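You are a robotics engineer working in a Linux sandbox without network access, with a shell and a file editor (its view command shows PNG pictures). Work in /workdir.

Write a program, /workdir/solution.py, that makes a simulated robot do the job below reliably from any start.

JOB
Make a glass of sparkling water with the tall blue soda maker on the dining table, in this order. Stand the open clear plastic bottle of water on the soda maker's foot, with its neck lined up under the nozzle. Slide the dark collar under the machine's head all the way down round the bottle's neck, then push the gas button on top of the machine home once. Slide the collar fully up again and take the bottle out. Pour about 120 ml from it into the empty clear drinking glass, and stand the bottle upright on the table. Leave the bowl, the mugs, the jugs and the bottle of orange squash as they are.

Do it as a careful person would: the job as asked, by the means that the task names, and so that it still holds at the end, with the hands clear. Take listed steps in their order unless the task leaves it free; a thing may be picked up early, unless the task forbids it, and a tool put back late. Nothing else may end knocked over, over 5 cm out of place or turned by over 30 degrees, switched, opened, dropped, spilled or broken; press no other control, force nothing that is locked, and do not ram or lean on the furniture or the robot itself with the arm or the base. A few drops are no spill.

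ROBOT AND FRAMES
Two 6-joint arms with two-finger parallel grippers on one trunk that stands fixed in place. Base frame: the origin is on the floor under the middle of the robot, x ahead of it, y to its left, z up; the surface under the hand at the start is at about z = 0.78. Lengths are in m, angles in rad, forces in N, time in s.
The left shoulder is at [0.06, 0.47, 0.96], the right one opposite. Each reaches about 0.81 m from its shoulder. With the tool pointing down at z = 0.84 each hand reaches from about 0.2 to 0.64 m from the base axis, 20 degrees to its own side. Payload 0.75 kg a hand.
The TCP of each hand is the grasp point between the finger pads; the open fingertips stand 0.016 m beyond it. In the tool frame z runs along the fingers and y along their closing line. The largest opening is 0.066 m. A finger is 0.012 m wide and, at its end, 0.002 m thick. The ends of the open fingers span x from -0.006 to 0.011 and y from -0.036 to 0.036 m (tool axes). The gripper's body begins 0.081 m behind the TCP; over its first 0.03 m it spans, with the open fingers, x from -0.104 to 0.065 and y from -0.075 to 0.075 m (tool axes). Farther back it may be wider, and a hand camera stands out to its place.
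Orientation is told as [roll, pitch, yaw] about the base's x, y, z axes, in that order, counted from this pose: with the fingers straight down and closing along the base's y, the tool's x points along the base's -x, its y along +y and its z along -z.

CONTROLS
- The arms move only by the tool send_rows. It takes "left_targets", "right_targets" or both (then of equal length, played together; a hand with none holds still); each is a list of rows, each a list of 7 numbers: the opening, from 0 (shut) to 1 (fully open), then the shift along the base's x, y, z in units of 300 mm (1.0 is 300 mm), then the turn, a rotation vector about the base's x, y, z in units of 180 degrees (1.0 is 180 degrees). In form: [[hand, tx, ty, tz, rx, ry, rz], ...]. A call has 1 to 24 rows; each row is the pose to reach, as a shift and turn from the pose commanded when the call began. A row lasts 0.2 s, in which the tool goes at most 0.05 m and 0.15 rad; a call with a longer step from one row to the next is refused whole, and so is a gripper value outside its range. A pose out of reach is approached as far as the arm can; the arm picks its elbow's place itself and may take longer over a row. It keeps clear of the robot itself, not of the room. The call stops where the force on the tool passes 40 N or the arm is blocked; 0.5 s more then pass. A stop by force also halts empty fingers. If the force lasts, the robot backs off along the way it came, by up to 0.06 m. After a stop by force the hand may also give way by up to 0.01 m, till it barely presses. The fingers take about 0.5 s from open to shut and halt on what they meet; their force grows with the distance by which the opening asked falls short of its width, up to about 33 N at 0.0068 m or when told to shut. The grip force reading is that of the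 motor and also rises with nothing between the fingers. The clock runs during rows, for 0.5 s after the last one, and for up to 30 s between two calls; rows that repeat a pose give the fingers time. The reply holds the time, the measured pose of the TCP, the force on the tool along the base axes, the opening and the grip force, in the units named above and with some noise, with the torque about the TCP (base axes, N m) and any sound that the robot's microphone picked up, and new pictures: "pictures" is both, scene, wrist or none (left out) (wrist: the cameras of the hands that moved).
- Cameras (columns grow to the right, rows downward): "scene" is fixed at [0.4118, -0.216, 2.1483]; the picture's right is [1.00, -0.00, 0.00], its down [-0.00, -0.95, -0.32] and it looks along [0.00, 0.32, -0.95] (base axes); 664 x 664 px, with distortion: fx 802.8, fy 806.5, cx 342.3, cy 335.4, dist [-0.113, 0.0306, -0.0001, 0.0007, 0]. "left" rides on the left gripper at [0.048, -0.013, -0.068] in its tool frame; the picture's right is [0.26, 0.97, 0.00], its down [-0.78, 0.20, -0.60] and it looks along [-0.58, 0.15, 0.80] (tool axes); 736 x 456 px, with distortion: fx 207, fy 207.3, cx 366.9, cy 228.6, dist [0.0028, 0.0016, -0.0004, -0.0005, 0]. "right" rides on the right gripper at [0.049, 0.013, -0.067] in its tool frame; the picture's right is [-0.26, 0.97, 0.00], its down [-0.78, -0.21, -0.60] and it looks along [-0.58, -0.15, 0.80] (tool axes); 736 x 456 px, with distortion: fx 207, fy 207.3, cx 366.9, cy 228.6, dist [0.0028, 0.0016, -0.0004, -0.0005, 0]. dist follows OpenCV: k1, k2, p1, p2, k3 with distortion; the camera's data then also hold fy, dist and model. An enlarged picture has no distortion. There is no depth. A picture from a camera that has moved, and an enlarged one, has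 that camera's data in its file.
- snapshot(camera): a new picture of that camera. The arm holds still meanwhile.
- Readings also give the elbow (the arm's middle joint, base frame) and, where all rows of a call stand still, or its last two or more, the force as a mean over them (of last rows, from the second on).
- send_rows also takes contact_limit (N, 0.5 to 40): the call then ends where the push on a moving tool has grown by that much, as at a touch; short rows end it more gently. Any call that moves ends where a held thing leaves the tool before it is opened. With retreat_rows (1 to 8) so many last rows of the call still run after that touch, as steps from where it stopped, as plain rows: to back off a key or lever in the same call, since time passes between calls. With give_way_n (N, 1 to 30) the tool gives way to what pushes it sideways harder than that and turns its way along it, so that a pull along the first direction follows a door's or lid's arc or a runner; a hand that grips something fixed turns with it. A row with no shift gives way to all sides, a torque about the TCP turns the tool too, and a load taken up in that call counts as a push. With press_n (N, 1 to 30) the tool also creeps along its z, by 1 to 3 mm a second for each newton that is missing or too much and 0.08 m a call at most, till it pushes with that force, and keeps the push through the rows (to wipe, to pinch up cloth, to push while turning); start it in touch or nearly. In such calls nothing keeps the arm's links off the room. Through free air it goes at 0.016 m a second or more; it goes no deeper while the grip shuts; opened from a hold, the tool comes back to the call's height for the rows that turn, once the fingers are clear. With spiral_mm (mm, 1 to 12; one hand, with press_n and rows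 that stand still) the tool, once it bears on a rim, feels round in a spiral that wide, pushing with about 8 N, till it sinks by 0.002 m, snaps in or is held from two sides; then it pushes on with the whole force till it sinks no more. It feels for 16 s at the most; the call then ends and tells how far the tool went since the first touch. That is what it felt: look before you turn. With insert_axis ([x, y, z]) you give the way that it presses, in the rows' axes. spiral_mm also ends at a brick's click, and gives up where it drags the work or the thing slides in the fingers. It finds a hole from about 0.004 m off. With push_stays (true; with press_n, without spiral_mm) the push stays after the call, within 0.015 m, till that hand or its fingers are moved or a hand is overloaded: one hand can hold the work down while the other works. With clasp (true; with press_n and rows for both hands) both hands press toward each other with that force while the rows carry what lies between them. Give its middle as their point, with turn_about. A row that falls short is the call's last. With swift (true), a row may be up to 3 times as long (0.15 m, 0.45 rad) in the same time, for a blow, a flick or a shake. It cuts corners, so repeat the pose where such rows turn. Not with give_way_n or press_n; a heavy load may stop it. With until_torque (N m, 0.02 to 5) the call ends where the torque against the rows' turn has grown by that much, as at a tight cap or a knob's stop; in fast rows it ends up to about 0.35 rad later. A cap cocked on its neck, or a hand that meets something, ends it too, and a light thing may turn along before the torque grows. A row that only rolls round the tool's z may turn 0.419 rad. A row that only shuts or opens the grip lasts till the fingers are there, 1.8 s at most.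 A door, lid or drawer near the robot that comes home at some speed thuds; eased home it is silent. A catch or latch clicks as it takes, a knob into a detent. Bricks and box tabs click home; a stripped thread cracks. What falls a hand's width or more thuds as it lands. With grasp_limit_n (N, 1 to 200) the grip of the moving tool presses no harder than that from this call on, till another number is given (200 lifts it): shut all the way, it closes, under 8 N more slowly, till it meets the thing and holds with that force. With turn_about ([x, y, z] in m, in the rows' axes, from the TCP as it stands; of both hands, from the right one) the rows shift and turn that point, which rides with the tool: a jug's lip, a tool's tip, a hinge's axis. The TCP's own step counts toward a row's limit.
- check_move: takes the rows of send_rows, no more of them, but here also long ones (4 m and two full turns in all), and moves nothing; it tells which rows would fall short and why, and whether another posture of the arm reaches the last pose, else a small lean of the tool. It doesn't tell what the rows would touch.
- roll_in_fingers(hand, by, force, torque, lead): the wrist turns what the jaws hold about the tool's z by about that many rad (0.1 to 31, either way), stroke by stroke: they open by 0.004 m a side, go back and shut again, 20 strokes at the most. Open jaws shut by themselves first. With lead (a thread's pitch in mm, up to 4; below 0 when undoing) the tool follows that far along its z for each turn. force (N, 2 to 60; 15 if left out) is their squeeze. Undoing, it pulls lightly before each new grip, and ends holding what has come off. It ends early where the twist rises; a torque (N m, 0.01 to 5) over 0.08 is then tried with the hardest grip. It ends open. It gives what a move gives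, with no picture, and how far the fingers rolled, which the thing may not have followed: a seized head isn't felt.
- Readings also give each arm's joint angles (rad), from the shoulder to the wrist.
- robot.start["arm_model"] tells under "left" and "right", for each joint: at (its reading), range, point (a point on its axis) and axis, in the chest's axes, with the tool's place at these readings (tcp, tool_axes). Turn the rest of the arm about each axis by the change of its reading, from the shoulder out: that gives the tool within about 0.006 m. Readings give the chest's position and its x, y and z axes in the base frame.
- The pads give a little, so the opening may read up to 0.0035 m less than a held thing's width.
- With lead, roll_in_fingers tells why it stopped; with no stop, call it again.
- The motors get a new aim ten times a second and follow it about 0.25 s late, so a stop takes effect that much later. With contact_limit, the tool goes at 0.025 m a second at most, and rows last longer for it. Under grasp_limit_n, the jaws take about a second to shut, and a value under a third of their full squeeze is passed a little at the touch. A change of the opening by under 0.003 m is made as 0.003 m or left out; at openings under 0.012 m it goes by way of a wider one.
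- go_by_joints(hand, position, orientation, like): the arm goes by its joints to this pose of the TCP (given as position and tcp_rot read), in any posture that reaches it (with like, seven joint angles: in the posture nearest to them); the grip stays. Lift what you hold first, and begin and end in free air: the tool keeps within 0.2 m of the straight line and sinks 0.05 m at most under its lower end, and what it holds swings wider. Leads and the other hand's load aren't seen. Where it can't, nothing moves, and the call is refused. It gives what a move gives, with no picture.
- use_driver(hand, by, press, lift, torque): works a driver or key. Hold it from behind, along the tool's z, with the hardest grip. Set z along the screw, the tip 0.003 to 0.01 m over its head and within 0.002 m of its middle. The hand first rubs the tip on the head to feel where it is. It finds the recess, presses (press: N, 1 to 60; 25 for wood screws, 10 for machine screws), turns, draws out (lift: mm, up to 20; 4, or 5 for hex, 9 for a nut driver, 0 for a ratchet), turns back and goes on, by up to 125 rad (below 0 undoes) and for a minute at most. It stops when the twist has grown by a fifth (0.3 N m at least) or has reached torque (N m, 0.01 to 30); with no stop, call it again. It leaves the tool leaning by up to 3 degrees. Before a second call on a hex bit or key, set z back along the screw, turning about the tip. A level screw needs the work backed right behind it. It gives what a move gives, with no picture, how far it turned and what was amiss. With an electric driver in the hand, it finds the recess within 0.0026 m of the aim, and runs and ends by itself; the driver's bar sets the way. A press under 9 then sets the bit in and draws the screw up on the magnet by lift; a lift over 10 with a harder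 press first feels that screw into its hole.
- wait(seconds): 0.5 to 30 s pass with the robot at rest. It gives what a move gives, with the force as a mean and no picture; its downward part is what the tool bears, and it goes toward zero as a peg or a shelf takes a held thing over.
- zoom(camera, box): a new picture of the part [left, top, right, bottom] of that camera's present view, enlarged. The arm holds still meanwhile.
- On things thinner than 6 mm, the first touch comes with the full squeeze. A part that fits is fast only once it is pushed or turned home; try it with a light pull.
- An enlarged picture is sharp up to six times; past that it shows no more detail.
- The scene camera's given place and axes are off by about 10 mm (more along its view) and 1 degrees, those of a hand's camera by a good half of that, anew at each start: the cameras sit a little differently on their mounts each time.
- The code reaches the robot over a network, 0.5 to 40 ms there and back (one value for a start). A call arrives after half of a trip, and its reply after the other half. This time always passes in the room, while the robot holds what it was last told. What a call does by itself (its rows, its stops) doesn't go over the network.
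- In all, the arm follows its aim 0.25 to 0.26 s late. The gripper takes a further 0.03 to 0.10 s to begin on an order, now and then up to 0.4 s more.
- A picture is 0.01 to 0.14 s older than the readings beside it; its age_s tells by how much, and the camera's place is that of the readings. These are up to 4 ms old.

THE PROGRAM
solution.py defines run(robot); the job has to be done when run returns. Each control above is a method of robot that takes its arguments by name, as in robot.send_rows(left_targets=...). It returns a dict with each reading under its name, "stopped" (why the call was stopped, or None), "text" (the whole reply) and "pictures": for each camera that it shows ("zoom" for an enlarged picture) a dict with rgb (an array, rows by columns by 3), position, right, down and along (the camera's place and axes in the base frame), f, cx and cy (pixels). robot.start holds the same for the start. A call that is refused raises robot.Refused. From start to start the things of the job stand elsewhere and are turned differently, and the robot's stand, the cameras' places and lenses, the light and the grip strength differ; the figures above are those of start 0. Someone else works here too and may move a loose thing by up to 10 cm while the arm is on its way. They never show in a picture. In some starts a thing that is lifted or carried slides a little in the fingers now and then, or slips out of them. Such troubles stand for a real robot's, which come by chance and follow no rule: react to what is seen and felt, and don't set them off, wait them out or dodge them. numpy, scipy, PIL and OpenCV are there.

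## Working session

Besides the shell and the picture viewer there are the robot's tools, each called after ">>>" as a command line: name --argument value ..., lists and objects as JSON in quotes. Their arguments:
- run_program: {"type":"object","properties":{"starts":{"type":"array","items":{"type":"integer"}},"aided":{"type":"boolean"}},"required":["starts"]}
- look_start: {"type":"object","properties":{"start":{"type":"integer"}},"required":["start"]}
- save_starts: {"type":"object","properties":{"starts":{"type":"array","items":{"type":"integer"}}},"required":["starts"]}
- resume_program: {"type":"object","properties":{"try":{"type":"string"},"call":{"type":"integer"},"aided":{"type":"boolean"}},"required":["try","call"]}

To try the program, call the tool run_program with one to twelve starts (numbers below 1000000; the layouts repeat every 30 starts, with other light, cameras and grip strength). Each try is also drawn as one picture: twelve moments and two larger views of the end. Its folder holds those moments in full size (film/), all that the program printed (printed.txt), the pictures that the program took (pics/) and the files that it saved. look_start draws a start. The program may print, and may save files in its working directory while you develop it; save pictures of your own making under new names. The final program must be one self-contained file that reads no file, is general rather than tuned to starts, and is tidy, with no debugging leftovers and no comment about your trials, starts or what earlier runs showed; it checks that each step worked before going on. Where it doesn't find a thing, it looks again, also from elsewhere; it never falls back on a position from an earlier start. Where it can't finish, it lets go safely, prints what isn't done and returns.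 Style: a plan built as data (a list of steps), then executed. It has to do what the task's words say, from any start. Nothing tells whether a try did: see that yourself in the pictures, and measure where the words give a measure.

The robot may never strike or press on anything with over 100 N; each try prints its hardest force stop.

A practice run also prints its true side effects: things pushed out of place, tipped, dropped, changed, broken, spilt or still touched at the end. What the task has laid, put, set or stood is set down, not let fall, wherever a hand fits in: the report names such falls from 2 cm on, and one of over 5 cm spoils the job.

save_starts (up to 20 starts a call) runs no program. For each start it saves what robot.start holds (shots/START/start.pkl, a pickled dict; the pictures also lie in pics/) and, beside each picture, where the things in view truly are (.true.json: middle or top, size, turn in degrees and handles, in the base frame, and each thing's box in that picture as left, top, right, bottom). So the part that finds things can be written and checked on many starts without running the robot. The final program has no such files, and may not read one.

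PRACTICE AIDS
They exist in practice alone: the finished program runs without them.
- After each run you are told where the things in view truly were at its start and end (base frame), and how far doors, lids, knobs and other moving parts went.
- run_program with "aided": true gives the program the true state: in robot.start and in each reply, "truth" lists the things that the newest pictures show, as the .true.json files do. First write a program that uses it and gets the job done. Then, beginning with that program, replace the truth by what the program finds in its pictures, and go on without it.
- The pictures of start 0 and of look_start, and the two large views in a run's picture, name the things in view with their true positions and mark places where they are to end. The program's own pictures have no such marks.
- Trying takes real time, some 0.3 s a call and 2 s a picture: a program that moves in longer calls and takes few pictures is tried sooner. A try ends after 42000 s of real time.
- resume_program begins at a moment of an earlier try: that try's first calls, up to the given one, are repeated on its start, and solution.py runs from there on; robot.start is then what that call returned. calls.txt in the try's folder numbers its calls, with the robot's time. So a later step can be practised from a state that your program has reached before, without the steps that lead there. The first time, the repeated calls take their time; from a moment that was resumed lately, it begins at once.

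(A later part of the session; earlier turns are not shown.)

```bash
cd /workdir; ls; ls runs; wc -l parts/*; grep -v '^$' runs/009_start0/printed.txt | head -250
```

```text
parts
pics
runs
shots
solution.py
start0
tools
view
003_start0
004_start0
005_start10
005_start6
005_start9
006_start1
006_start2
006_start3
006_start4
006_start5
006_start6
006_start7
006_start8
007_start6
008_start0
009_start0
  309 parts/a_geom.py
  247 parts/b_vision.py
  134 parts/c_arm.py
   91 parts/dev0.py
   50 parts/dev_log.py
  119 parts/test1.py
  950 total
fingers 1.0
      bottle true [-228.0, -213.0, 114.0] tilt 0 err [-1.5, -0.9, 0.1] est tilt 0.0; glass true [-69.0, 248.0, 48.0] tilt 0 err [0.6, 0.7, -0.5] est tilt 0.0; collar 0.0006 est 0.0000; m [10.5, 14.9] 0.0 dq [-0.0, -0.0, -0.0, -0.0, 0.0, -0.0]
1 t5 up: hand [-215.3, 103.2, 340.8] miss [-0.7, 0.9, 0.8] [0.2, -0.0, -0.1] lag [0.6, -0.7, 0.2, 1.3, -0.8, -1.0] F [11.0, -5.0, 3.0] op 0.066 0.1
   look 2 {'machine': 0.83} 
      bottle true [-228.0, -213.0, 114.0] tilt 0 err [-1.8, -0.5, 0.1] est tilt 0.0; glass true [-69.0, 248.0, 48.0] tilt 0 err [1.0, 0.8, -0.5] est tilt 0.0; collar 0.0006 est 0.0000; m [9.6, 13.5] 0.3 dq [-2.9, -0.2, -0.3, -1.3, -0.1, -1.8]
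   look 4 {'machine': 0.73} 
      bottle true [-228.0, -213.0, 114.0] tilt 0 err [-2.0, -0.2, 0.1] est tilt 0.0; glass true [-69.0, 248.0, 48.0] tilt 0 err [1.4, 0.9, -0.6] est tilt 0.0; collar 0.0006 est 0.0000; m [8.1, 13.6] 0.7 dq [-3.1, -0.7, 0.3, -1.9, -0.4, -2.1]
6 t11 off: hand [-315.5, -78.3, 219.2] miss [0.9, 0.2, 1.1] [-0.2, -0.2, 0.3] lag [0.1, 0.1, -0.5, 0.4, -0.2, -0.1] F [-7.0, 8.0, 3.0] op 0.066 0.1
   look 7 {'machine': 0.94, 'bottle': 0.68} 
      bottle true [-228.0, -213.0, 114.0] tilt 0 err [0.6, -0.7, 0.1] est tilt 0.0; glass true [-69.0, 248.0, 48.0] tilt 0 err [1.3, 0.8, -0.5] est tilt 0.0; collar 0.0006 est 0.0000; m [7.6, 13.5] 0.8 dq [-3.3, -1.0, 1.4, -0.9, -1.3, -3.5]
8 t13 near0: hand [-265.3, -154.5, 217.8] miss [-0.1, 0.3, -0.3] [0.2, -0.1, 0.9] lag [-0.0, 0.3, -0.7, -0.3, -0.3, 0.5] F [-5.0, 13.0, 3.0] op 0.066 0.1
8 t13 near: hand [-265.3, -154.5, 217.8] miss [-0.1, 0.3, -0.3] [0.2, -0.1, 0.9] lag [-0.0, 0.3, -0.7, -0.3, -0.3, 0.5] F [-5.0, 13.0, 3.0] op 0.066 0.1
   look 9 {'machine': 1.0, 'bottle': 0.58} 
      bottle true [-228.0, -213.0, 114.0] tilt 0 err [1.7, -1.7, 0.1] est tilt 0.0; glass true [-69.0, 248.0, 48.0] tilt 0 err [1.1, 0.7, -0.5] est tilt 0.0; collar 0.0006 est 0.0000; m [7.4, 13.5] 0.8 dq [-2.3, -1.2, 1.2, 0.6, -0.4, -4.1]
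12 t16 at0: hand [-226.5, -213.3, 217.0] miss [-0.3, 1.3, -1.2] [0.2, 0.0, 1.3] lag [-0.0, 0.2, -1.0, 0.4, -0.2, 0.1] F [-8.0, 11.0, 2.0] op 0.066 0.1
17 t21 at: hand [-226.1, -214.8, 216.4] miss [0.2, -0.2, -1.7] [0.1, 0.2, 1.5] lag [0.0, -1.3, -0.9, -0.1, -0.3, -0.2] F [-2.0, 5.0, -8.0] op 0.066 0.1
   look 18 {'machine': 0.6, 'bottle': 0.59} 
      bottle true [-228.0, -213.0, 114.0] tilt 0 err [1.9, -1.9, 0.1] est tilt 0.0; glass true [-69.0, 248.0, 48.0] tilt 0 err [1.1, 0.7, -0.5] est tilt 0.0; collar 0.0006 est 0.0000; m [7.5, 13.4] 0.8 dq [-2.1, -0.7, 1.0, 0.9, -0.9, -4.2]
19 t23 shut: hand [-226.5, -217.3, 215.2] miss [-0.1, -2.8, -2.9] [-0.1, 0.0, 1.3] lag [0.2, -1.2, -0.8, 0.4, -0.5, -0.4] F [-3.0, 5.0, -2.0] op 0.0362 32.7
   look 20 {'machine': 0.75, 'bottle': 0.58} 
      bottle true [-229.0, -214.0, 114.0] tilt 1 err [3.0, -0.8, 0.1] est tilt 0.0; glass true [-69.0, 248.0, 48.0] tilt 0 err [1.1, 0.7, -0.5] est tilt 0.0; collar 0.0006 est 0.0000; m [7.7, 13.3] 0.8 dq [-2.3, -0.5, 0.9, 0.7, -0.9, -3.9]
21 t25 lift0: hand [-225.8, -216.7, 238.4] miss [0.7, -2.3, -14.7] [1.2, 0.6, 1.3] lag [-0.1, -2.9, -0.9, 0.2, -0.3, -0.1] F [-0.0, -1.0, -16.0] op 0.0344 32.5
   look 22 {'machine': 0.8, 'bottle': 0.62} ('held', [1.4, -0.4, 0.1], [-0.0, -0.0])
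      bottle true [-228.0, -213.0, 136.0] tilt 2 err [0.0, 0.5, -0.4] est tilt 1.6; glass true [-69.0, 248.0, 48.0] tilt 0 err [1.1, 0.7, -0.5] est tilt 0.0; collar 0.0006 est 0.0000; m [7.7, 13.3] 0.8 dq [-2.2, -0.5, 0.9, 0.7, -0.9, -3.9]
23 t27 lift: hand [-226.1, -213.9, 254.0] miss [0.4, 0.5, 0.9] [0.2, 0.1, 1.6] lag [-0.2, -2.7, -0.1, -0.4, -0.8, 0.3] F [9.0, -13.0, -13.0] op 0.0344 33.2
   look 24 {'machine': 0.8, 'bottle': 0.78} ('held', [1.6, -0.3, -0.2], [-0.7, 0.5])
      bottle true [-227.0, -212.0, 153.0] tilt 2 err [1.6, 0.3, -1.1] est tilt 0.9; glass true [-69.0, 248.0, 48.0] tilt 0 err [1.1, 0.7, -0.5] est tilt 0.0; collar 0.0006 est 0.0000; m [7.7, 13.3] 0.8 dq [-2.2, -0.5, 0.9, 0.7, -0.9, -3.9]
25 t30 gate0: hand [-136.4, -26.8, 255.2] miss [-0.0, -0.7, 4.1] [0.1, -0.3, 1.3] lag [-0.1, -2.2, 0.1, -0.0, -1.3, 0.2] F [12.0, -11.0, -9.0] op 0.0344 32.1
   look 28 {'machine': 0.99, 'bottle': 0.64} ('held', [2.4, -0.4, -0.2], [-1.6, -0.2])
      bottle true [-136.0, -24.0, 150.0] tilt 2 err [1.2, -1.2, 1.1] est tilt 1.5; glass true [-69.0, 248.0, 48.0] tilt 0 err [1.1, 0.7, -0.5] est tilt 0.0; collar 0.0006 est 0.0000; m [7.6, 13.3] 0.8 dq [-2.4, -0.4, 0.6, 0.4, -1.1, -4.7]
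32 t38 gate1: hand [-56.7, -11.7, 246.9] miss [0.6, 0.2, -0.1] [-0.2, 0.3, 1.2] lag [-0.0, -0.0, -1.2, 0.2, -0.9, -0.2] F [-14.0, 8.0, -3.0] op 0.0344 32.9
   look 33 {'machine': 0.92, 'bottle': 0.59} ('held', [2.5, -0.5, 0.0], [-1.5, -0.2])
      bottle true [-60.0, -11.0, 143.0] tilt 0 err [0.2, -1.6, 0.5] est tilt 0.5; glass true [-69.0, 248.0, 48.0] tilt 0 err [1.0, 0.6, -0.5] est tilt 0.0; collar 0.0006 est 0.0000; m [7.5, 13.5] 0.8 dq [-2.1, -0.4, 0.6, 0.8, -1.2, -4.7]
38 t43 gate2: hand [-42.8, -9.3, 238.2] miss [-0.1, -0.3, 0.1] [0.2, -0.1, 1.5] lag [0.0, -2.6, -1.1, -0.2, -0.8, 0.3] F [-2.0, 2.0, -17.0] op 0.0344 32.8
   look 39 {'machine': 0.91, 'bottle': 0.7} ('held', [2.5, -0.5, -0.3], [-1.5, -0.0])
      bottle true [-45.0, -7.0, 135.0] tilt 1 err [0.6, -1.1, -0.0] est tilt 0.3; glass true [-69.0, 248.0, 48.0] tilt 0 err [1.0, 0.6, -0.5] est tilt 0.0; collar 0.0006 est 0.0000; m [7.4, 13.6] 0.8 dq [-2.1, -0.3, 0.5, 0.9, -1.2, -4.7]
42 t47 in0: hand [0.7, -0.7, 237.5] miss [-1.3, 0.5, -0.5] [0.1, 0.4, 1.4] lag [-0.2, -0.3, -1.3, -0.0, -0.4, -0.1] F [-16.0, 8.0, -2.0] op 0.0344 32.6
47 t52 in: hand [2.4, -0.9, 239.1] miss [0.4, 0.3, 1.1] [-0.4, -0.3, 1.5] lag [-0.1, -2.4, -1.1, -0.2, -0.7, 0.0] F [-2.0, 1.0, -10.0] op 0.0344 32.5
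   look 48 {'machine': 0.82, 'bottle': 0.65} ('held', [2.8, -0.7, 0.1], [-1.4, 0.2])
      bottle true [0.0, 0.0, 136.0] tilt 1 err [1.1, -1.0, -1.6] est tilt 0.4; glass true [-69.0, 248.0, 48.0] tilt 0 err [1.0, 0.6, -0.5] est tilt 0.0; collar 0.0006 est 0.0000; m [7.4, 13.5] 0.8 dq [-2.0, -0.2, 0.5, 1.0, -1.2, -4.6]
49 t54 down: hand [1.9, 1.0, 233.8] miss [0.1, 1.8, -0.6] [0.4, -0.0, 1.9] lag [-0.0, -0.4, -0.3, -0.4, -0.7, 0.4] F [4.0, -1.0, 2.0] op 0.0344 32.0
50 t55 down: hand [2.2, 0.1, 232.8] miss [0.4, 0.9, 1.4] [0.3, -0.4, 1.6] lag [0.3, 0.2, -0.7, 0.2, -0.6, 0.5] F [-13.0, 9.0, 4.0] op 0.0344 32.7
   look 51 {'machine': 0.94, 'bottle': 0.61} ('held', [2.3, -0.8, 0.6], [-0.8, 0.3])
      bottle true [0.0, 3.0, 131.0] tilt 1 err [0.4, -1.1, -2.4] est tilt 0.7; glass true [-69.0, 248.0, 48.0] tilt 0 err [1.0, 0.7, -0.5] est tilt 0.0; collar 0.0007 est 0.0000; m [7.4, 13.5] 0.8 dq [-2.0, -0.0, 0.6, 0.9, -1.4, -4.4]
53 t57 open: hand [2.0, -1.1, 230.4] miss [0.3, -0.3, -1.0] [0.0, -0.2, 1.5] lag [0.1, 0.0, -0.6, -0.1, -0.5, 0.4] F [-10.0, 6.0, 4.0] op 0.066 0.2
   look 54 {'machine': 0.89, 'bottle': 0.55} 
      bottle true [0.0, 5.0, 130.0] tilt 0 err [1.2, -0.3, -1.0] est tilt 0.0; glass true [-69.0, 248.0, 48.0] tilt 0 err [1.0, 0.7, -0.5] est tilt 0.0; collar 0.0007 est 0.0000; m [7.4, 13.5] 0.8 dq [-2.1, -0.0, 0.5, 0.8, -1.5, -4.5]
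57 t61 out: hand [-53.6, 25.4, 233.5] miss [0.2, -1.2, 0.5] [0.2, -0.1, 1.3] lag [-0.0, -1.7, 0.5, 0.1, -1.2, 0.2] F [14.0, -8.0, -5.0] op 0.066 0.0
   look 58 {'machine': 0.66, 'bottle': 0.6} 
      bottle true [0.0, 5.0, 130.0] tilt 0 err [1.3, -0.3, -1.0] est tilt 0.0; glass true [-69.0, 248.0, 48.0] tilt 0 err [1.1, 0.7, -0.5] est tilt 0.0; collar 0.0007 est 0.0000; m [7.3, 13.4] 0.8 dq [-2.3, -0.2, 0.7, 0.5, -1.5, -4.4]
   look 60 {'machine': 0.87, 'bottle': 0.52} 
      bottle true [0.0, 5.0, 130.0] tilt 0 err [1.3, -0.2, -1.1] est tilt 0.0; glass true [-69.0, 248.0, 48.0] tilt 0 err [1.1, 0.7, -0.5] est tilt 0.0; collar 0.0007 est 0.0000; m [7.5, 13.3] 0.8 dq [-2.4, -0.8, 1.2, 0.6, -1.1, -4.6]
63 t70 tab off: hand [-149.4, 47.4, 344.0] miss [-0.1, -1.5, 2.5] [-0.1, -0.3, 0.4] lag [-0.1, -1.0, -0.4, 0.7, -1.5, -0.4] F [1.0, -3.0, -5.0] op 0.066 0.0
   look 64 {'machine': 0.69, 'collar': 0.77} 
      bottle true [0.0, 5.0, 130.0] tilt 0 err [1.4, -0.0, -1.1] est tilt 0.0; glass true [-69.0, 248.0, 48.0] tilt 0 err [1.4, 0.8, -0.5] est tilt 0.0; collar 0.0007 est -0.0000; m [7.1, 13.0] 1.1 dq [-1.9, -0.9, 1.3, 0.5, -1.2, -4.2]
67 t74 tab near: hand [-96.2, 19.6, 341.4] miss [0.5, -0.2, -0.1] [-0.3, 0.3, 0.8] lag [0.1, 0.5, -0.7, 0.2, -1.5, 0.2] F [-11.0, 9.0, 0.0] op 0.036 0.0
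   look 68 {'machine': 0.81, 'collar': 0.72} 
      bottle true [0.0, 5.0, 130.0] tilt 0 err [1.4, 0.0, -1.1] est tilt 0.0; glass true [-69.0, 248.0, 48.0] tilt 0 err [1.5, 0.8, -0.5] est tilt 0.0; collar 0.0007 est -0.0000; m [7.0, 13.1] 1.1 dq [-1.9, -0.9, 1.4, 0.3, -1.1, -4.0]
71 t77 tab: hand [-62.1, -0.2, 340.8] miss [-0.1, -0.2, -0.7] [0.1, 0.0, 0.6] lag [-0.1, 0.4, -0.9, 0.6, -0.5, -0.5] F [-18.0, 9.0, -4.0] op 0.036 0.0
   look 72 {'machine': 0.79, 'collar': 0.58} 
      bottle true [0.0, 5.0, 130.0] tilt 0 err [1.4, 0.0, -1.1] est tilt 0.0; glass true [-69.0, 248.0, 48.0] tilt 0 err [1.5, 0.8, -0.5] est tilt 0.0; collar 0.0007 est -0.0000; m [7.0, 13.0] 1.1 dq [-1.9, -0.8, 1.4, 0.2, -1.1, -4.0]
73 t79 tab shut: hand [-61.6, -1.2, 340.6] miss [0.5, -1.2, -0.9] [0.2, -0.0, 0.5] lag [-0.0, 0.2, -0.6, 0.8, -0.6, -0.8] F [-12.0, 5.0, -1.0] op 0.0062 33.1
   look 74 {} 
      bottle true [1.0, 5.0, 130.0] tilt 0 err [0.4, 0.0, -1.1] est tilt 0.0; glass true [-69.0, 248.0, 48.0] tilt 0 err [1.5, 0.8, -0.5] est tilt 0.0; collar 0.0006 est -0.0000; m [7.0, 13.0] 1.1 dq [-1.9, -0.8, 1.4, 0.2, -1.1, -4.0]
75 t80 slide: hand [-62.7, -0.9, 336.7] miss [-0.7, -0.9, 14.6] [-1.2, -1.5, 0.3] lag [-0.1, 1.1, 1.0, 1.5, -0.9, -0.6] F [8.0, -6.0, 15.0] op 0.0064 32.6
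76 t82 slide: hand [-63.0, -1.0, 306.0] miss [-1.0, -1.1, 3.3] [-0.6, -1.0, 0.4] lag [-0.3, 1.1, 1.0, 1.1, -0.3, -0.3] F [5.0, -7.0, 15.0] op 0.0064 33.0
77 t83 slide: hand [-63.4, -1.4, 286.7] miss [-1.3, -1.4, 3.4] [-0.6, -1.0, 0.7] lag [-0.6, 1.1, 0.8, 0.5, -0.0, 0.0] F [10.0, -7.0, 14.0] op 0.0064 33.2
78 t85 slide: hand [-63.6, -1.3, 267.8] miss [-1.6, -1.4, 3.9] [-0.5, -1.0, 0.7] lag [-0.9, 1.1, 0.7, 0.7, -0.1, -0.1] F [7.0, -8.0, 13.0] op 0.0064 32.9
79 t86 slide: hand [-63.5, -1.4, 250.7] miss [-1.5, -1.5, 6.2] [-0.6, -1.2, 0.4] lag [-0.9, 1.3, 0.6, 1.4, -0.2, -0.1] F [2.0, -8.0, 14.0] op 0.0064 32.9
   look 80 {} 
      bottle true [0.0, 5.0, 130.0] tilt 0 err [1.4, 0.0, -1.1] est tilt 0.0; glass true [-69.0, 248.0, 48.0] tilt 0 err [1.5, 0.8, -0.5] est tilt 0.0; collar 0.091 est -0.0000; m [7.0, 13.0] 1.1 dq [-1.9, -0.8, 1.4, 0.2, -1.1, -4.0]
82 t88 tab open: hand [-58.4, 9.8, 236.1] lag [0.1, 0.4, 0.0, 0.4, -0.5, -0.1] F [3.0, -2.0, 5.0] op 0.0364 0.1
   look 84 {'machine': 0.71, 'collar': 0.82, 'bottle': 0.41} 
      bottle true [0.0, 5.0, 130.0] tilt 0 err [1.1, -0.2, -1.0] est tilt 0.0; glass true [-69.0, 248.0, 48.0] tilt 0 err [1.5, 0.8, -0.5] est tilt 0.0; collar 0.0923 est 0.0907; m [7.0, 13.1] 1.1 dq [-1.9, -0.7, 1.1, 0.8, -0.7, -4.3]
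   look 87 {'machine': 0.74} 
      bottle true [0.0, 5.0, 130.0] tilt 0 err [1.1, -0.2, -1.0] est tilt 0.0; glass true [-69.0, 248.0, 48.0] tilt 0 err [1.5, 0.9, -0.5] est tilt 0.0; collar 0.0923 est 0.0906; m [7.3, 12.7] 1.2 dq [-1.9, -0.8, 0.5, 1.1, -0.3, -4.1]
92 t102 btn off: hand [-104.8, 60.4, 497.5] miss [1.1, -0.9, -1.5] [-0.2, 0.1, -1.9] lag [-0.1, -1.4, 0.8, -0.1, -0.2, -0.1] F [11.0, -5.0, 9.0] op 0.0 23.6
   look 93 {'machine': 0.77} 
      bottle true [0.0, 5.0, 130.0] tilt 0 err [1.1, -0.2, -1.0] est tilt 0.0; glass true [-69.0, 248.0, 48.0] tilt 0 err [1.5, 0.8, -0.4] est tilt 0.0; collar 0.0923 est 0.0906; m [7.1, 12.9] 1.2 dq [-1.5, -0.2, -0.9, 0.1, 0.9, -4.1]
98 t108 btn over: hand [10.6, 4.6, 497.4] miss [0.4, -0.2, -0.5] [-0.1, 0.0, -1.7] lag [-0.0, -2.4, 0.4, -0.1, -0.5, 0.1] F [24.0, -13.0, 19.0] op 0.0 23.4
   look 99 {'machine': 0.91} 
      bottle true [0.0, 5.0, 130.0] tilt 0 err [1.1, -0.2, -1.0] est tilt 0.0; glass true [-69.0, 248.0, 48.0] tilt 0 err [1.5, 0.8, -0.4] est tilt 0.0; collar 0.0923 est 0.0906; m [7.1, 12.9] 1.2 dq [-1.4, 0.0, -0.9, 0.5, 1.0, -5.2]
100 t110 press: hand [10.5, 5.4, 488.8] miss [0.3, 0.7, 0.8] [0.4, -0.0, -2.0] lag [-0.2, -2.6, 1.1, -0.0, -1.0, 0.4] F [25.0, -13.0, 19.0] op 0.0 22.9
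   look 101 {} 
      bottle true [0.0, 5.0, 130.0] tilt 0 err [1.1, -0.2, -1.0] est tilt 0.0; glass true [-69.0, 248.0, 48.0] tilt 0 err [1.5, 0.8, -0.4] est tilt 0.0; collar 0.0923 est 0.0906; m [7.1, 12.9] 1.2 dq [-1.4, 0.0, -0.9, 0.5, 1.0, -5.2]
-0.0
102 t111 press: hand [10.9, 4.9, 480.1] miss [0.6, 0.1, 0.2] [0.1, -0.2, -1.7] lag [0.0, -2.7, 1.3, 0.2, -1.1, 0.3] F [25.0, -10.0, 17.0] op 0.0 23.0
   look 103 {} 
      bottle true [0.0, 5.0, 130.0] tilt 0 err [1.1, -0.2, -1.0] est tilt 0.0; glass true [-69.0, 248.0, 48.0] tilt 0 err [1.5, 0.8, -0.4] est tilt 0.0; collar 0.0923 est 0.0906; m [7.1, 12.9] 1.2 dq [-1.4, 0.0, -0.9, 0.5, 1.0, -5.2]
-0.0
104 t112 press: hand [8.9, 5.4, 476.6] miss [-1.4, 0.6, 2.7] [-0.1, -0.0, -1.7] lag [-0.1, -2.5, 1.3, 0.2, -1.3, 0.2] F [24.0, -12.0, 17.0] op 0.0 23.0
   look 105 {} 
      bottle true [0.0, 5.0, 130.0] tilt 0 err [1.1, -0.2, -1.0] est tilt 0.0; glass true [-69.0, 248.0, 48.0] tilt 0 err [1.5, 0.8, -0.4] est tilt 0.0; collar 0.0923 est 0.0906; m [7.1, 12.9] 1.2 dq [-1.4, 0.0, -0.9, 0.5, 1.0, -5.2]
0.0003
   # 106 None ['heard: click']
106 t113 press: hand [9.1, 5.0, 473.2] miss [-1.1, 0.2, 4.2] [-0.6, -0.4, -1.7] lag [-0.0, -2.3, 1.4, -0.0, -1.1, -0.2] F [21.0, -10.0, 17.0] op 0.0 22.9
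   look 107 {} 
      bottle true [0.0, 5.0, 130.0] tilt 0 err [1.1, -0.2, -1.0] est tilt 0.0; glass true [-69.0, 248.0, 48.0] tilt 0 err [1.5, 0.8, -0.4] est tilt 0.0; collar 0.0923 est 0.0906; m [7.1, 12.9] 1.2 dq [-1.4, 0.0, -0.9, 0.5, 1.0, -5.2]
0.0036
   look 109 {} 
      bottle true [0.0, 5.0, 130.0] tilt 0 err [1.1, -0.2, -1.0] est tilt 0.0; glass true [-69.0, 248.0, 48.0] tilt 0 err [1.5, 0.8, -0.4] est tilt 0.0; collar 0.0923 est 0.0906; m [7.1, 12.9] 1.2 dq [-1.4, 0.0, -0.9, 0.5, 1.0, -5.2]
111 t116 btn up: hand [12.8, 3.0, 506.8] miss [2.6, -1.7, -6.1] [0.1, 0.5, -1.9] lag [-0.2, -0.5, -0.1, 0.3, -0.2, -0.1] F [-24.0, 11.0, -21.0] op 0.0 23.7
   look 112 {} 
      bottle true [0.0, 5.0, 130.0] tilt 0 err [1.1, -0.2, -1.0] est tilt 0.0; glass true [-69.0, 248.0, 48.0] tilt 0 err [1.5, 0.8, -0.4] est tilt 0.0; collar 0.0923 est 0.0906; m [7.1, 12.9] 1.2 dq [-1.4, 0.0, -0.9, 0.5, 1.0, -5.2]
   look 114 {'machine': 0.86} 
      bottle true [0.0, 5.0, 130.0] tilt 0 err [1.1, -0.2, -1.0] est tilt 0.0; glass true [-69.0, 248.0, 48.0] tilt 0 err [1.5, 0.8, -0.4] est tilt 0.0; collar 0.0923 est 0.0906; m [7.2, 12.8] 1.2 dq [-1.3, 0.6, -2.2, -0.1, 2.0, -4.6]
< truncated lines 139-171 >
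....86} ('held', [-0.3, -0.0, -0.6], [0.2, 0.1])
      bottle true [-76.0, 131.0, 148.0] tilt 0 err [0.5, -0.7, 3.0] est tilt 0.5; glass true [-69.0, 248.0, 48.0] tilt 0 err [1.5, 0.8, -0.3] est tilt 0.0; collar 0.0015 est 0.0005; m [7.9, 12.3] 1.2 dq [-1.9, -0.4, 0.3, 0.8, -1.2, -4.6]
173 t190 tilt20: hand [-68.9, 160.1, 248.3] miss [-0.3, 1.2, -0.3] [1.1, 0.1, 0.3] lag [-0.4, -2.0, 0.1, -0.8, -0.6, 1.7] F [14.0, -8.0, -13.0] op 0.0342 32.9
   look 174 {'machine': 0.73, 'bottle': 0.8, 'glass': 0.0} ('held', [-0.7, -0.2, 0.1], [0.6, -0.1])
      bottle true [-73.0, 127.0, 147.0] tilt 19 err [-2.3, 0.7, -1.3] est tilt 19.1; glass true [-69.0, 248.0, 48.0] tilt 0 err [1.5, 0.8, -0.3] est tilt 0.0; collar 0.0015 est 0.0005; m [7.9, 12.4] 1.2 dq [-2.0, -0.1, 0.8, 0.9, -1.4, -4.5]
175 t193 tilt40: hand [-68.8, 189.5, 226.8] miss [-0.8, -0.8, 4.8] [1.0, -0.6, -0.4] lag [-0.3, -0.1, 0.0, -0.3, -1.0, 2.7] F [2.0, -1.0, 3.0] op 0.0342 32.7
   look 176 {'machine': 0.91, 'bottle': 0.85, 'glass': 0.35} ('held', [-0.7, -0.3, 0.1], [0.5, -0.1])
      bottle true [-70.0, 125.0, 147.0] tilt 39 err [-6.1, 2.6, 1.6] est tilt 38.7; glass true [-69.0, 248.0, 48.0] tilt 0 err [1.6, 0.3, -0.3] est tilt 0.0; collar 0.0015 est 0.0005; m [7.9, 12.3] 1.2 dq [-2.5, -1.5, 1.2, 0.4, 0.2, -4.7]
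177 t195 tilt55: hand [-67.7, 214.0, 186.5] miss [-0.7, -0.8, -0.4] [0.2, 0.2, -0.0] lag [-0.5, 0.0, -0.2, -0.5, -1.2, 2.9] F [4.0, -3.0, 4.0] op 0.0342 32.6
   look 178 {'machine': 1.0, 'bottle': 0.79, 'glass': 0.39} ('held', [-0.4, -0.7, -0.1], [0.5, -0.2])
      bottle true [-68.0, 127.0, 124.0] tilt 55 err [0.2, -3.6, 6.6] est tilt 55.4; glass true [-69.0, 248.0, 48.0] tilt 0 err [2.1, 1.1, -0.4] est tilt 0.0; collar 0.0015 est 0.0005; m [8.0, 12.5] 1.2 dq [-1.3, -1.3, -0.1, 2.6, 1.2, -5.3]
179 t197 tilt65: hand [-65.9, 224.6, 157.2] miss [-0.2, -0.8, 0.1] [-0.2, -0.1, 0.2] lag [-0.7, 0.0, -0.2, -1.0, -1.1, 2.8] F [6.0, -2.0, 4.0] op 0.0342 33.4
   look 180 {'machine': 0.0, 'bottle': 0.77, 'glass': 0.52} ('held', [-0.6, -0.8, -0.2], [0.5, 0.1])
      bottle true [-73.0, 133.0, 108.0] tilt 65 err [1.6, -2.1, -0.2] est tilt 64.6; glass true [-69.0, 248.0, 48.0] tilt 0 err [2.1, 1.0, -0.3] est tilt 0.0; collar 0.0015 est 0.0004; m [8.3, 12.3] 1.2 dq [-1.3, -0.4, -0.5, 2.7, 1.2, -5.6]
181 t199 tilt70: hand [-65.2, 227.9, 141.0] miss [0.3, 1.8, -0.1] [0.0, 0.2, -0.2] lag [-0.3, 0.1, -1.0, -0.4, -1.3, 2.7] F [-10.0, 1.0, 4.0] op 0.0342 33.1
   look 182 {} ('held', [-0.6, -0.8, -0.2], [0.5, 0.1])
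      bottle true [-75.0, 132.0, 106.0] tilt 70 err [2.8, -1.7, 0.1] est tilt 70.0; glass true [-69.0, 248.0, 48.0] tilt 0 err [2.1, 1.0, -0.3] est tilt 0.0; collar 0.0015 est 0.0004; m [8.3, 12.3] 1.2 dq [-1.3, -0.4, -0.5, 2.7, 1.2, -5.6]
   look 184 {'bottle': 0.62, 'glass': 0.53} ('held', [-0.5, -1.0, -0.0], [0.4, 0.1])
      bottle true [-74.0, 132.0, 106.0] tilt 70 err [3.0, -2.0, -0.0] est tilt 69.9; glass true [-69.0, 248.0, 48.0] tilt 0 err [2.2, 0.9, -0.3] est tilt 0.0; collar 0.0015 est 0.0004; m [8.4, 12.2] 1.2 dq [-1.2, -0.3, -0.6, 2.7, 1.2, -5.6]
{'name': 'juice glass', 'centre': [0.521, 0.448, 0.828], 'size': [0.07, 0.068, 0.095], 'yaw': 114.0, 'tilt': 0, 'foot_top_z': [0.78, 0.875], 'n': 184}
185 t204 tilt74: hand [-66.1, 223.3, 142.6] miss [-0.3, -3.8, 0.6] [0.1, -0.1, -0.4] lag [-0.3, -1.8, -0.3, -0.3, -1.3, 2.7] F [11.0, -1.0, -18.0] op 0.0342 32.5
   look 186 {} ('held', [-0.5, -1.0, -0.0], [0.4, 0.1])
      bottle true [-76.0, 126.0, 115.0] tilt 74 err [2.8, -2.6, -0.5] est tilt 73.9; glass true [-69.0, 248.0, 48.0] tilt 0 err [2.2, 0.9, -0.3] est tilt 0.0; collar 0.0015 est 0.0004; m [8.4, 12.2] 1.2 dq [-1.2, -0.3, -0.6, 2.7, 1.2, -5.6]
   look 188 {'bottle': 0.68, 'glass': 0.56} ('held', [-0.4, -1.0, -0.0], [0.4, 0.1])
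      bottle true [-77.0, 126.0, 115.0] tilt 74 err [3.9, -2.0, -0.4] est tilt 74.0; glass true [-69.0, 248.0, 48.0] tilt 0 err [2.2, 1.0, -0.3] est tilt 0.0; collar 0.0015 est 0.0004; m [8.4, 12.2] 1.2 dq [-1.3, -0.2, -0.7, 2.7, 1.1, -5.5]
{'name': 'juice glass', 'centre': [0.521, 0.448, 0.828], 'size': [0.07, 0.068, 0.095], 'yaw': 114.0, 'tilt': 0, 'foot_top_z': [0.78, 0.875], 'n': 188}
189 t208 tilt77: hand [-66.0, 226.8, 141.6] miss [-0.4, -0.9, -1.0] [0.1, 0.1, -0.0] lag [-0.5, -1.8, -0.3, -0.7, -0.8, 3.0] F [9.0, -1.0, -21.0] op 0.0342 32.9
   look 190 {} ('held', [-0.4, -1.0, -0.0], [0.4, 0.1])
      bottle true [-76.0, 127.0, 119.0] tilt 77 err [3.4, -1.5, -0.2] est tilt 76.8; glass true [-69.0, 248.0, 48.0] tilt 0 err [2.2, 1.0, -0.3] est tilt 0.0; collar 0.0015 est 0.0004; m [8.4, 12.2] 1.2 dq [-1.3, -0.2, -0.7, 2.7, 1.1, -5.5]
   look 192 {'bottle': 0.62, 'glass': 0.5} ('held', [-0.1, -1.0, 0.0], [0.5, 0.2])
      bottle true [-77.0, 128.0, 119.0] tilt 77 err [4.0, -2.5, -0.6] est tilt 76.8; glass true [-69.0, 248.0, 48.0] tilt 0 err [2.2, 1.0, -0.3] est tilt 0.0; collar 0.0015 est 0.0004; m [8.4, 12.2] 1.2 dq [-1.3, -0.1, -0.7, 2.7, 1.2, -5.5]
{'name': 'juice glass', 'centre': [0.521, 0.448, 0.828], 'size': [0.07, 0.068, 0.095], 'yaw': 114.0, 'tilt': 0, 'foot_top_z': [0.78, 0.875], 'n': 192}
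193 t212 tilt79: hand [-66.1, 227.8, 142.2] miss [-0.4, -0.7, -0.9] [0.1, 0.2, -0.0] lag [-0.7, -1.7, -1.1, -0.8, -1.0, 3.1] F [-4.0, -0.0, -18.0] op 0.0342 33.2
   look 194 {} ('held', [-0.1, -1.0, 0.0], [0.5, 0.2])
      bottle true [-76.0, 128.0, 124.0] tilt 79 err [3.2, -2.6, -1.0] est tilt 78.9; glass true [-69.0, 248.0, 48.0] tilt 0 err [2.2, 1.0, -0.3] est tilt 0.0; collar 0.0015 est 0.0004; m [8.4, 12.2] 1.2 dq [-1.3, -0.1, -0.7, 2.7, 1.2, -5.5]
   look 196 {'bottle': 0.63, 'glass': 0.46} ('held', [0.1, -1.2, 0.1], [0.1, -0.1])
      bottle true [-76.0, 128.0, 126.0] tilt 79 err [5.2, -2.6, -0.9] est tilt 79.5; glass true [-69.0, 248.0, 48.0] tilt 0 err [2.2, 1.0, -0.3] est tilt 0.0; collar 0.0015 est 0.0004; m [8.4, 12.2] 1.2 dq [-1.4, -0.1, -0.7, 2.7, 1.1, -5.5]
{'name': 'juice glass', 'centre': [0.521, 0.448, 0.828], 'size': [0.07, 0.068, 0.095], 'yaw': 114.0, 'tilt': 0, 'foot_top_z': [0.78, 0.875], 'n': 196}
197 t216 tilt81: hand [-65.0, 228.4, 142.7] miss [0.7, -0.8, -0.7] [0.2, 0.1, -0.3] lag [-0.5, -1.8, -0.2, -0.6, -0.9, 2.9] F [10.0, -2.0, -20.0] op 0.0342 33.1
   look 198 {} ('held', [0.1, -1.2, 0.1], [0.1, -0.1])
      bottle true [-77.0, 127.0, 128.0] tilt 81 err [5.0, -1.8, -0.8] est tilt 80.8; glass true [-69.0, 248.0, 48.0] tilt 0 err [2.2, 1.0, -0.3] est tilt 0.0; collar 0.0015 est 0.0004; m [8.4, 12.2] 1.2 dq [-1.4, -0.1, -0.7, 2.7, 1.1, -5.5]
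   look 200 {'bottle': 0.65, 'glass': 0.44} ('held', [-0.1, -1.3, -0.1], [-0.2, 0.0])
      bottle true [-77.0, 128.0, 128.0] tilt 81 err [4.7, -2.7, -1.1] est tilt 80.8; glass true [-69.0, 248.0, 48.0] tilt 0 err [2.2, 0.9, -0.3] est tilt 0.0; collar 0.0015 est 0.0004; m [8.4, 12.2] 1.2 dq [-1.3, -0.0, -0.7, 2.8, 1.1, -5.4]
{'name': 'juice glass', 'centre': [0.521, 0.448, 0.828], 'size': [0.07, 0.068, 0.095], 'yaw': 114.0, 'tilt': 0, 'foot_top_z': [0.78, 0.875], 'n': 200}
201 t220 tilt82: hand [-65.5, 229.3, 142.3] miss [-0.1, 0.1, -1.2] [-0.1, 0.3, -0.1] lag [-0.5, -1.8, -0.2, -0.4, -1.3, 2.7] F [6.0, -3.0, -19.0] op 0.0342 32.5
   look 202 {} ('held', [-0.1, -1.3, -0.1], [-0.2, 0.0])
      bottle true [-78.0, 128.0, 130.0] tilt 82 err [5.6, -2.0, -0.9] est tilt 82.1; glass true [-69.0, 248.0, 48.0] tilt 0 err [2.2, 0.9, -0.3] est tilt 0.0; collar 0.0015 est 0.0004; m [8.4, 12.2] 1.2 dq [-1.3, -0.0, -0.7, 2.8, 1.1, -5.4]
   look 204 {'bottle': 0.65, 'glass': 0.44} ('held', [0.4, -1.2, -0.2], [-0.2, 0.1])
      bottle true [-78.0, 128.0, 130.0] tilt 82 err [5.1, -2.0, -1.0] est tilt 82.1; glass true [-69.0, 248.0, 48.0] tilt 0 err [2.2, 1.0, -0.4] est tilt 0.0; collar 0.0015 est 0.0004; m [8.4, 12.2] 1.2 dq [-1.3, -0.0, -0.7, 2.8, 1.1, -5.4]
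{'name': 'juice glass', 'centre': [0.521, 0.448, 0.828], 'size': [0.07, 0.068, 0.095], 'yaw': 114.0, 'tilt': 0, 'foot_top_z': [0.78, 0.875], 'n': 204}
205 t224 tilt83: hand [-65.2, 231.0, 143.5] miss [0.0, 1.0, -0.3] [0.2, 0.2, 0.1] lag [-0.4, -1.6, -0.9, -0.4, -1.4, 2.9] F [-6.0, -0.0, -14.0] op 0.0342 33.0
   look 206 {} ('held', [0.4, -1.2, -0.2], [-0.2, 0.1])
      bottle true [-76.0, 130.0, 132.0] tilt 83 err [4.1, -3.0, -0.6] est tilt 82.8; glass true [-69.0, 248.0, 48.0] tilt 0 err [2.2, 1.0, -0.4] est tilt 0.0; collar 0.0015 est 0.0004; m [8.4, 12.2] 1.2 dq [-1.3, -0.0, -0.7, 2.8, 1.1, -5.4]
   look 208 {'bottle': 0.67, 'glass': 0.39} ('held', [-0.6, -1.1, -0.2], [0.4, 0.2])
      bottle true [-76.0, 130.0, 134.0] tilt 83 err [3.8, -1.6, -1.3] est tilt 82.6; glass true [-69.0, 248.0, 48.0] tilt 0 err [2.3, 1.0, -0.4] est tilt 0.0; collar 0.0015 est 0.0004; m [8.4, 12.2] 1.2 dq [-1.3, -0.0, -0.6, 2.8, 1.0, -5.4]
{'name': 'juice glass', 'centre': [0.521, 0.448, 0.828], 'size': [0.07, 0.068, 0.095], 'yaw': 114.0, 'tilt': 0, 'foot_top_z': [0.78, 0.875], 'n': 208}
209 t228 tilt84: hand [-64.8, 229.9, 146.4] miss [0.5, 0.7, 2.4] [-0.2, -0.5, 0.2] lag [-0.2, 0.1, -0.3, -0.3, -1.1, 2.8] F [5.0, 1.0, 1.0] op 0.0342 33.4
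   look 210 {} ('held', [-0.6, -1.1, -0.2], [0.4, 0.2])
      bottle true [-75.0, 128.0, 138.0] tilt 84 err [3.8, -1.4, -1.2] est tilt 84.1; glass true [-69.0, 248.0, 48.0] tilt 0 err [2.3, 1.0, -0.4] est tilt 0.0; collar 0.0015 est 0.0004; m [8.4, 12.2] 1.2 dq [-1.3, -0.0, -0.6, 2.8, 1.0, -5.4]
   look 212 {'bottle': 0.62, 'glass': 0.37} ('held', [-0.3, -1.0, -0.2], [0.4, 0.3])
      bottle true [-76.0, 128.0, 137.0] tilt 84 err [3.4, -2.5, -1.4] est tilt 84.2; glass true [-69.0, 248.0, 48.0] tilt 0 err [2.3, 1.0, -0.4] est tilt 0.0; collar 0.0015 est 0.0004; m [8.5, 12.2] 1.2 dq [-1.3, -0.0, -0.6, 2.7, 1.0, -5.4]
{'name': 'juice glass', 'centre': [0.521, 0.448, 0.828], 'size': [0.07, 0.068, 0.095], 'yaw': 114.0, 'tilt': 0, 'foot_top_z': [0.78, 0.875], 'n': 212}
213 t232 tilt85: hand [-65.4, 230.8, 144.1] miss [-0.1, 1.1, -0.3] [0.3, -0.0, 0.2] lag [-0.4, 0.1, -0.9, -0.6, -1.0, 3.1] F [-8.0, 1.0, -2.0] op 0.0342 32.6
   look 214 {} ('held', [-0.3, -1.0, -0.2], [0.4, 0.3])
      bottle true [-75.0, 129.0, 137.0] tilt 85 err [3.3, -1.8, -1.6] est tilt 84.7; glass true [-69.0, 248.0, 48.0] tilt 0 err [2.3, 1.0, -0.4] est tilt 0.0; collar 0.0015 est 0.0004; m [8.5, 12.2] 1.2 dq [-1.3, -0.0, -0.6, 2.7, 1.0, -5.4]
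   look 216 {'bottle': 0.63, 'glass': 0.47} ('held', [-0.1, -1.1, -0.5], [-0.1, -0.1])
      bottle true [-75.0, 129.0, 137.0] tilt 85 err [4.1, -2.8, -1.1] est tilt 85.1; glass true [-69.0, 248.0, 48.0] tilt 0 err [2.3, 1.0, -0.4] est tilt 0.0; collar 0.0015 est 0.0004; m [8.5, 12.2] 1.2 dq [-1.2, -0.0, -0.6, 2.7, 1.1, -5.5]
{'name': 'juice glass', 'centre': [0.521, 0.448, 0.828], 'size': [0.07, 0.068, 0.095], 'yaw': 114.0, 'tilt': 0, 'foot_top_z': [0.78, 0.875], 'n': 216}
217 t236 tilt86: hand [-65.0, 229.4, 143.5] miss [0.0, -0.8, -1.0] [-0.2, 0.1, 0.1] lag [-0.7, -1.7, -0.3, -1.0, -1.1, 2.9] F [8.0, -2.0, -20.0] op 0.0342 33.3
   look 218 {} ('held', [-0.1, -1.1, -0.5], [-0.1, -0.1])
      bottle true [-76.0, 128.0, 139.0] tilt 86 err [4.1, -2.6, -1.6] est tilt 86.2; glass true [-69.0, 248.0, 48.0] tilt 0 err [2.3, 1.0, -0.4] est tilt 0.0; collar 0.0015 est 0.0004; m [8.5, 12.2] 1.2 dq [-1.2, -0.0, -0.6, 2.7, 1.1, -5.5]
   look 220 {'bottle': 0.67, 'glass': 0.46} ('held', [-0.4, -1.2, -0.4], [0.4, 0.3])
      bottle true [-76.0, 129.0, 139.0] tilt 86 err [2.0, -2.6, -3.9] est tilt 85.8; glass true [-69.0, 248.0, 48.0] tilt 0 err [2.3, 1.0, -0.4] est tilt 0.0; collar 0.0015 est 0.0004; m [8.5, 12.2] 1.2 dq [-1.3, 0.1, -0.4, 2.7, 1.1, -5.4]
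{'name': 'juice glass', 'centre': [0.521, 0.448, 0.828], 'size': [0.07, 0.068, 0.095], 'yaw': 114.0, 'tilt': 0, 'foot_top_z': [0.78, 0.875], 'n': 220}
221 t240 tilt87: hand [-66.4, 229.8, 141.5] miss [-1.3, -0.4, -3.0] [-0.1, 0.7, -0.2] lag [-0.2, -1.7, -1.1, -0.1, -1.5, 2.5] F [-3.0, 2.0, -15.0] op 0.0342 33.6
   look 222 {} ('held', [-0.4, -1.2, -0.4], [0.4, 0.3])
      bottle true [-76.0, 128.0, 141.0] tilt 87 err [2.3, -1.9, -3.6] est tilt 87.1; glass true [-69.0, 248.0, 48.0] tilt 0 err [2.3, 1.0, -0.4] est tilt 0.0; collar 0.0015 est 0.0004; m [8.5, 12.2] 1.2 dq [-1.3, 0.1, -0.4, 2.7, 1.1, -5.4]
   look 224 {'bottle': 0.65, 'glass': 0.5} ('held', [-0.3, -1.1, -0.5], [0.3, 0.3])
      bottle true [-75.0, 128.0, 143.0] tilt 87 err [1.8, -2.0, -3.8] est tilt 87.3; glass true [-69.0, 248.0, 48.0] tilt 0 err [2.3, 1.0, -0.4] est tilt 0.0; collar 0.0015 est 0.0004; m [8.5, 12.2] 1.2 dq [-1.3, 0.1, -0.4, 2.7, 1.1, -5.4]
{'name': 'juice glass', 'centre': [0.521, 0.448, 0.828], 'size': [0.07, 0.068, 0.095], 'yaw': 114.0, 'tilt': 0, 'foot_top_z': [0.78, 0.875], 'n': 224}
226 t245 tilt70: hand [-65.1, 227.7, 143.3] miss [0.0, 1.3, 2.4] [1.0, -0.6, 0.4] lag [-0.2, 0.0, -1.0, -0.4, -0.9, 1.7] F [-9.0, 2.0, 6.0] op 0.0342 32.2
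   look 227 {'machine': 0.0, 'bottle': 0.72} ('held', [-0.1, -1.1, -0.6], [0.4, 0.4])
      bottle true [-71.0, 132.0, 110.0] tilt 69 err [-0.2, -1.7, -3.4] est tilt 68.8; glass true [-68.0, 248.0, 48.0] tilt 0 err [1.3, 1.0, -0.4] est tilt 0.0; collar 0.0015 est 0.0004; m [9.5, 12.2] 1.2 dq [-1.3, 0.1, -0.4, 2.7, 1.1, -5.4]
228 t247 tilt55: hand [-64.6, 215.9, 183.9] miss [0.8, -0.5, -2.6] [0.2, -0.1, -0.1] lag [-0.1, -2.2, -0.8, -0.4, -0.2, 1.8] F [0.0, -0.0, -16.0] op 0.0342 32.6
   look 229 {'machine': 1.0, 'bottle': 0.82} ('held', [-0.7, -0.8, -0.9], [0.2, 0.3])
      bottle true [-70.0, 133.0, 128.0] tilt 55 err [1.7, -3.2, 6.2] est tilt 55.0; glass true [-68.0, 248.0, 48.0] tilt 0 err [1.3, 1.0, -0.4] est tilt 0.0; collar 0.0015 est 0.0004; m [9.6, 12.2] 1.2 dq [-1.3, -0.6, -0.7, 2.5, 0.6, -5.3]
230 t249 tilt40: hand [-66.3, 190.0, 221.6] miss [-0.1, -1.0, -0.0] [-0.5, 0.2, 0.1] lag [-0.3, -2.2, -0.9, -0.6, -0.5, 1.5] F [-1.0, 2.0, -18.0] op 0.0342 32.7
   look 231 {'machine': 0.93, 'bottle': 0.83} ('held', [-0.7, -0.6, -0.7], [0.2, 0.4])
      bottle true [-73.0, 127.0, 137.0] tilt 40 err [0.8, -2.2, 5.5] est tilt 40.1; glass true [-68.0, 248.0, 48.0] tilt 0 err [1.4, 1.1, -0.4] est tilt 0.0; collar 0.0015 est 0.0004; m [9.6, 12.2] 1.2 dq [-1.7, -0.6, -0.7, 2.0, 0.6, -5.4]
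232 t252 tilt20: hand [-68.5, 161.3, 247.8] miss [-0.9, 1.7, -0.2] [-0.4, -0.1, -0.1] lag [-0.1, -2.1, -1.2, -0.3, -0.2, 0.9] F [-2.0, 1.0, -17.0] op 0.0342 32.5
   look 233 {'machine': 0.75, 'bottle': 0.83} ('held', [-0.6, -0.5, -0.7], [0.3, 0.2])
      bottle true [-73.0, 128.0, 145.0] tilt 20 err [-5.0, -0.1, 2.3] est tilt 20.1; glass true [-68.0, 248.0, 48.0] tilt 0 err [1.3, 1.1, -0.4] est tilt 0.0; collar 0.0015 est 0.0004; m [9.6, 12.1] 1.2 dq [-1.8, -1.0, 0.5, 1.9, 0.2, -5.5]
234 t254 tilt0: hand [-68.8, 130.9, 249.6] miss [0.4, 0.5, 1.6] [-0.8, -0.2, 0.0] lag [0.1, -0.0, -1.2, -0.2, -1.0, 0.0] F [-11.0, 7.0, 1.0] op 0.0342 32.2
   look 235 {'machine': 0.77, 'bottle': 0.86} ('held', [-0.6, -0.3, -0.7], [0.3, 0.1])
      bottle true [-66.0, 129.0, 144.0] tilt 1 err [-3.1, 0.3, 5.2] est tilt 1.1; glass true [-68.0, 248.0, 48.0] tilt 0 err [1.3, 1.2, -0.4] est tilt 0.0; collar 0.0015 est 0.0004; m [9.6, 12.1] 1.2 dq [-1.8, -1.1, 0.2, 1.6, -0.2, -5.6]
```

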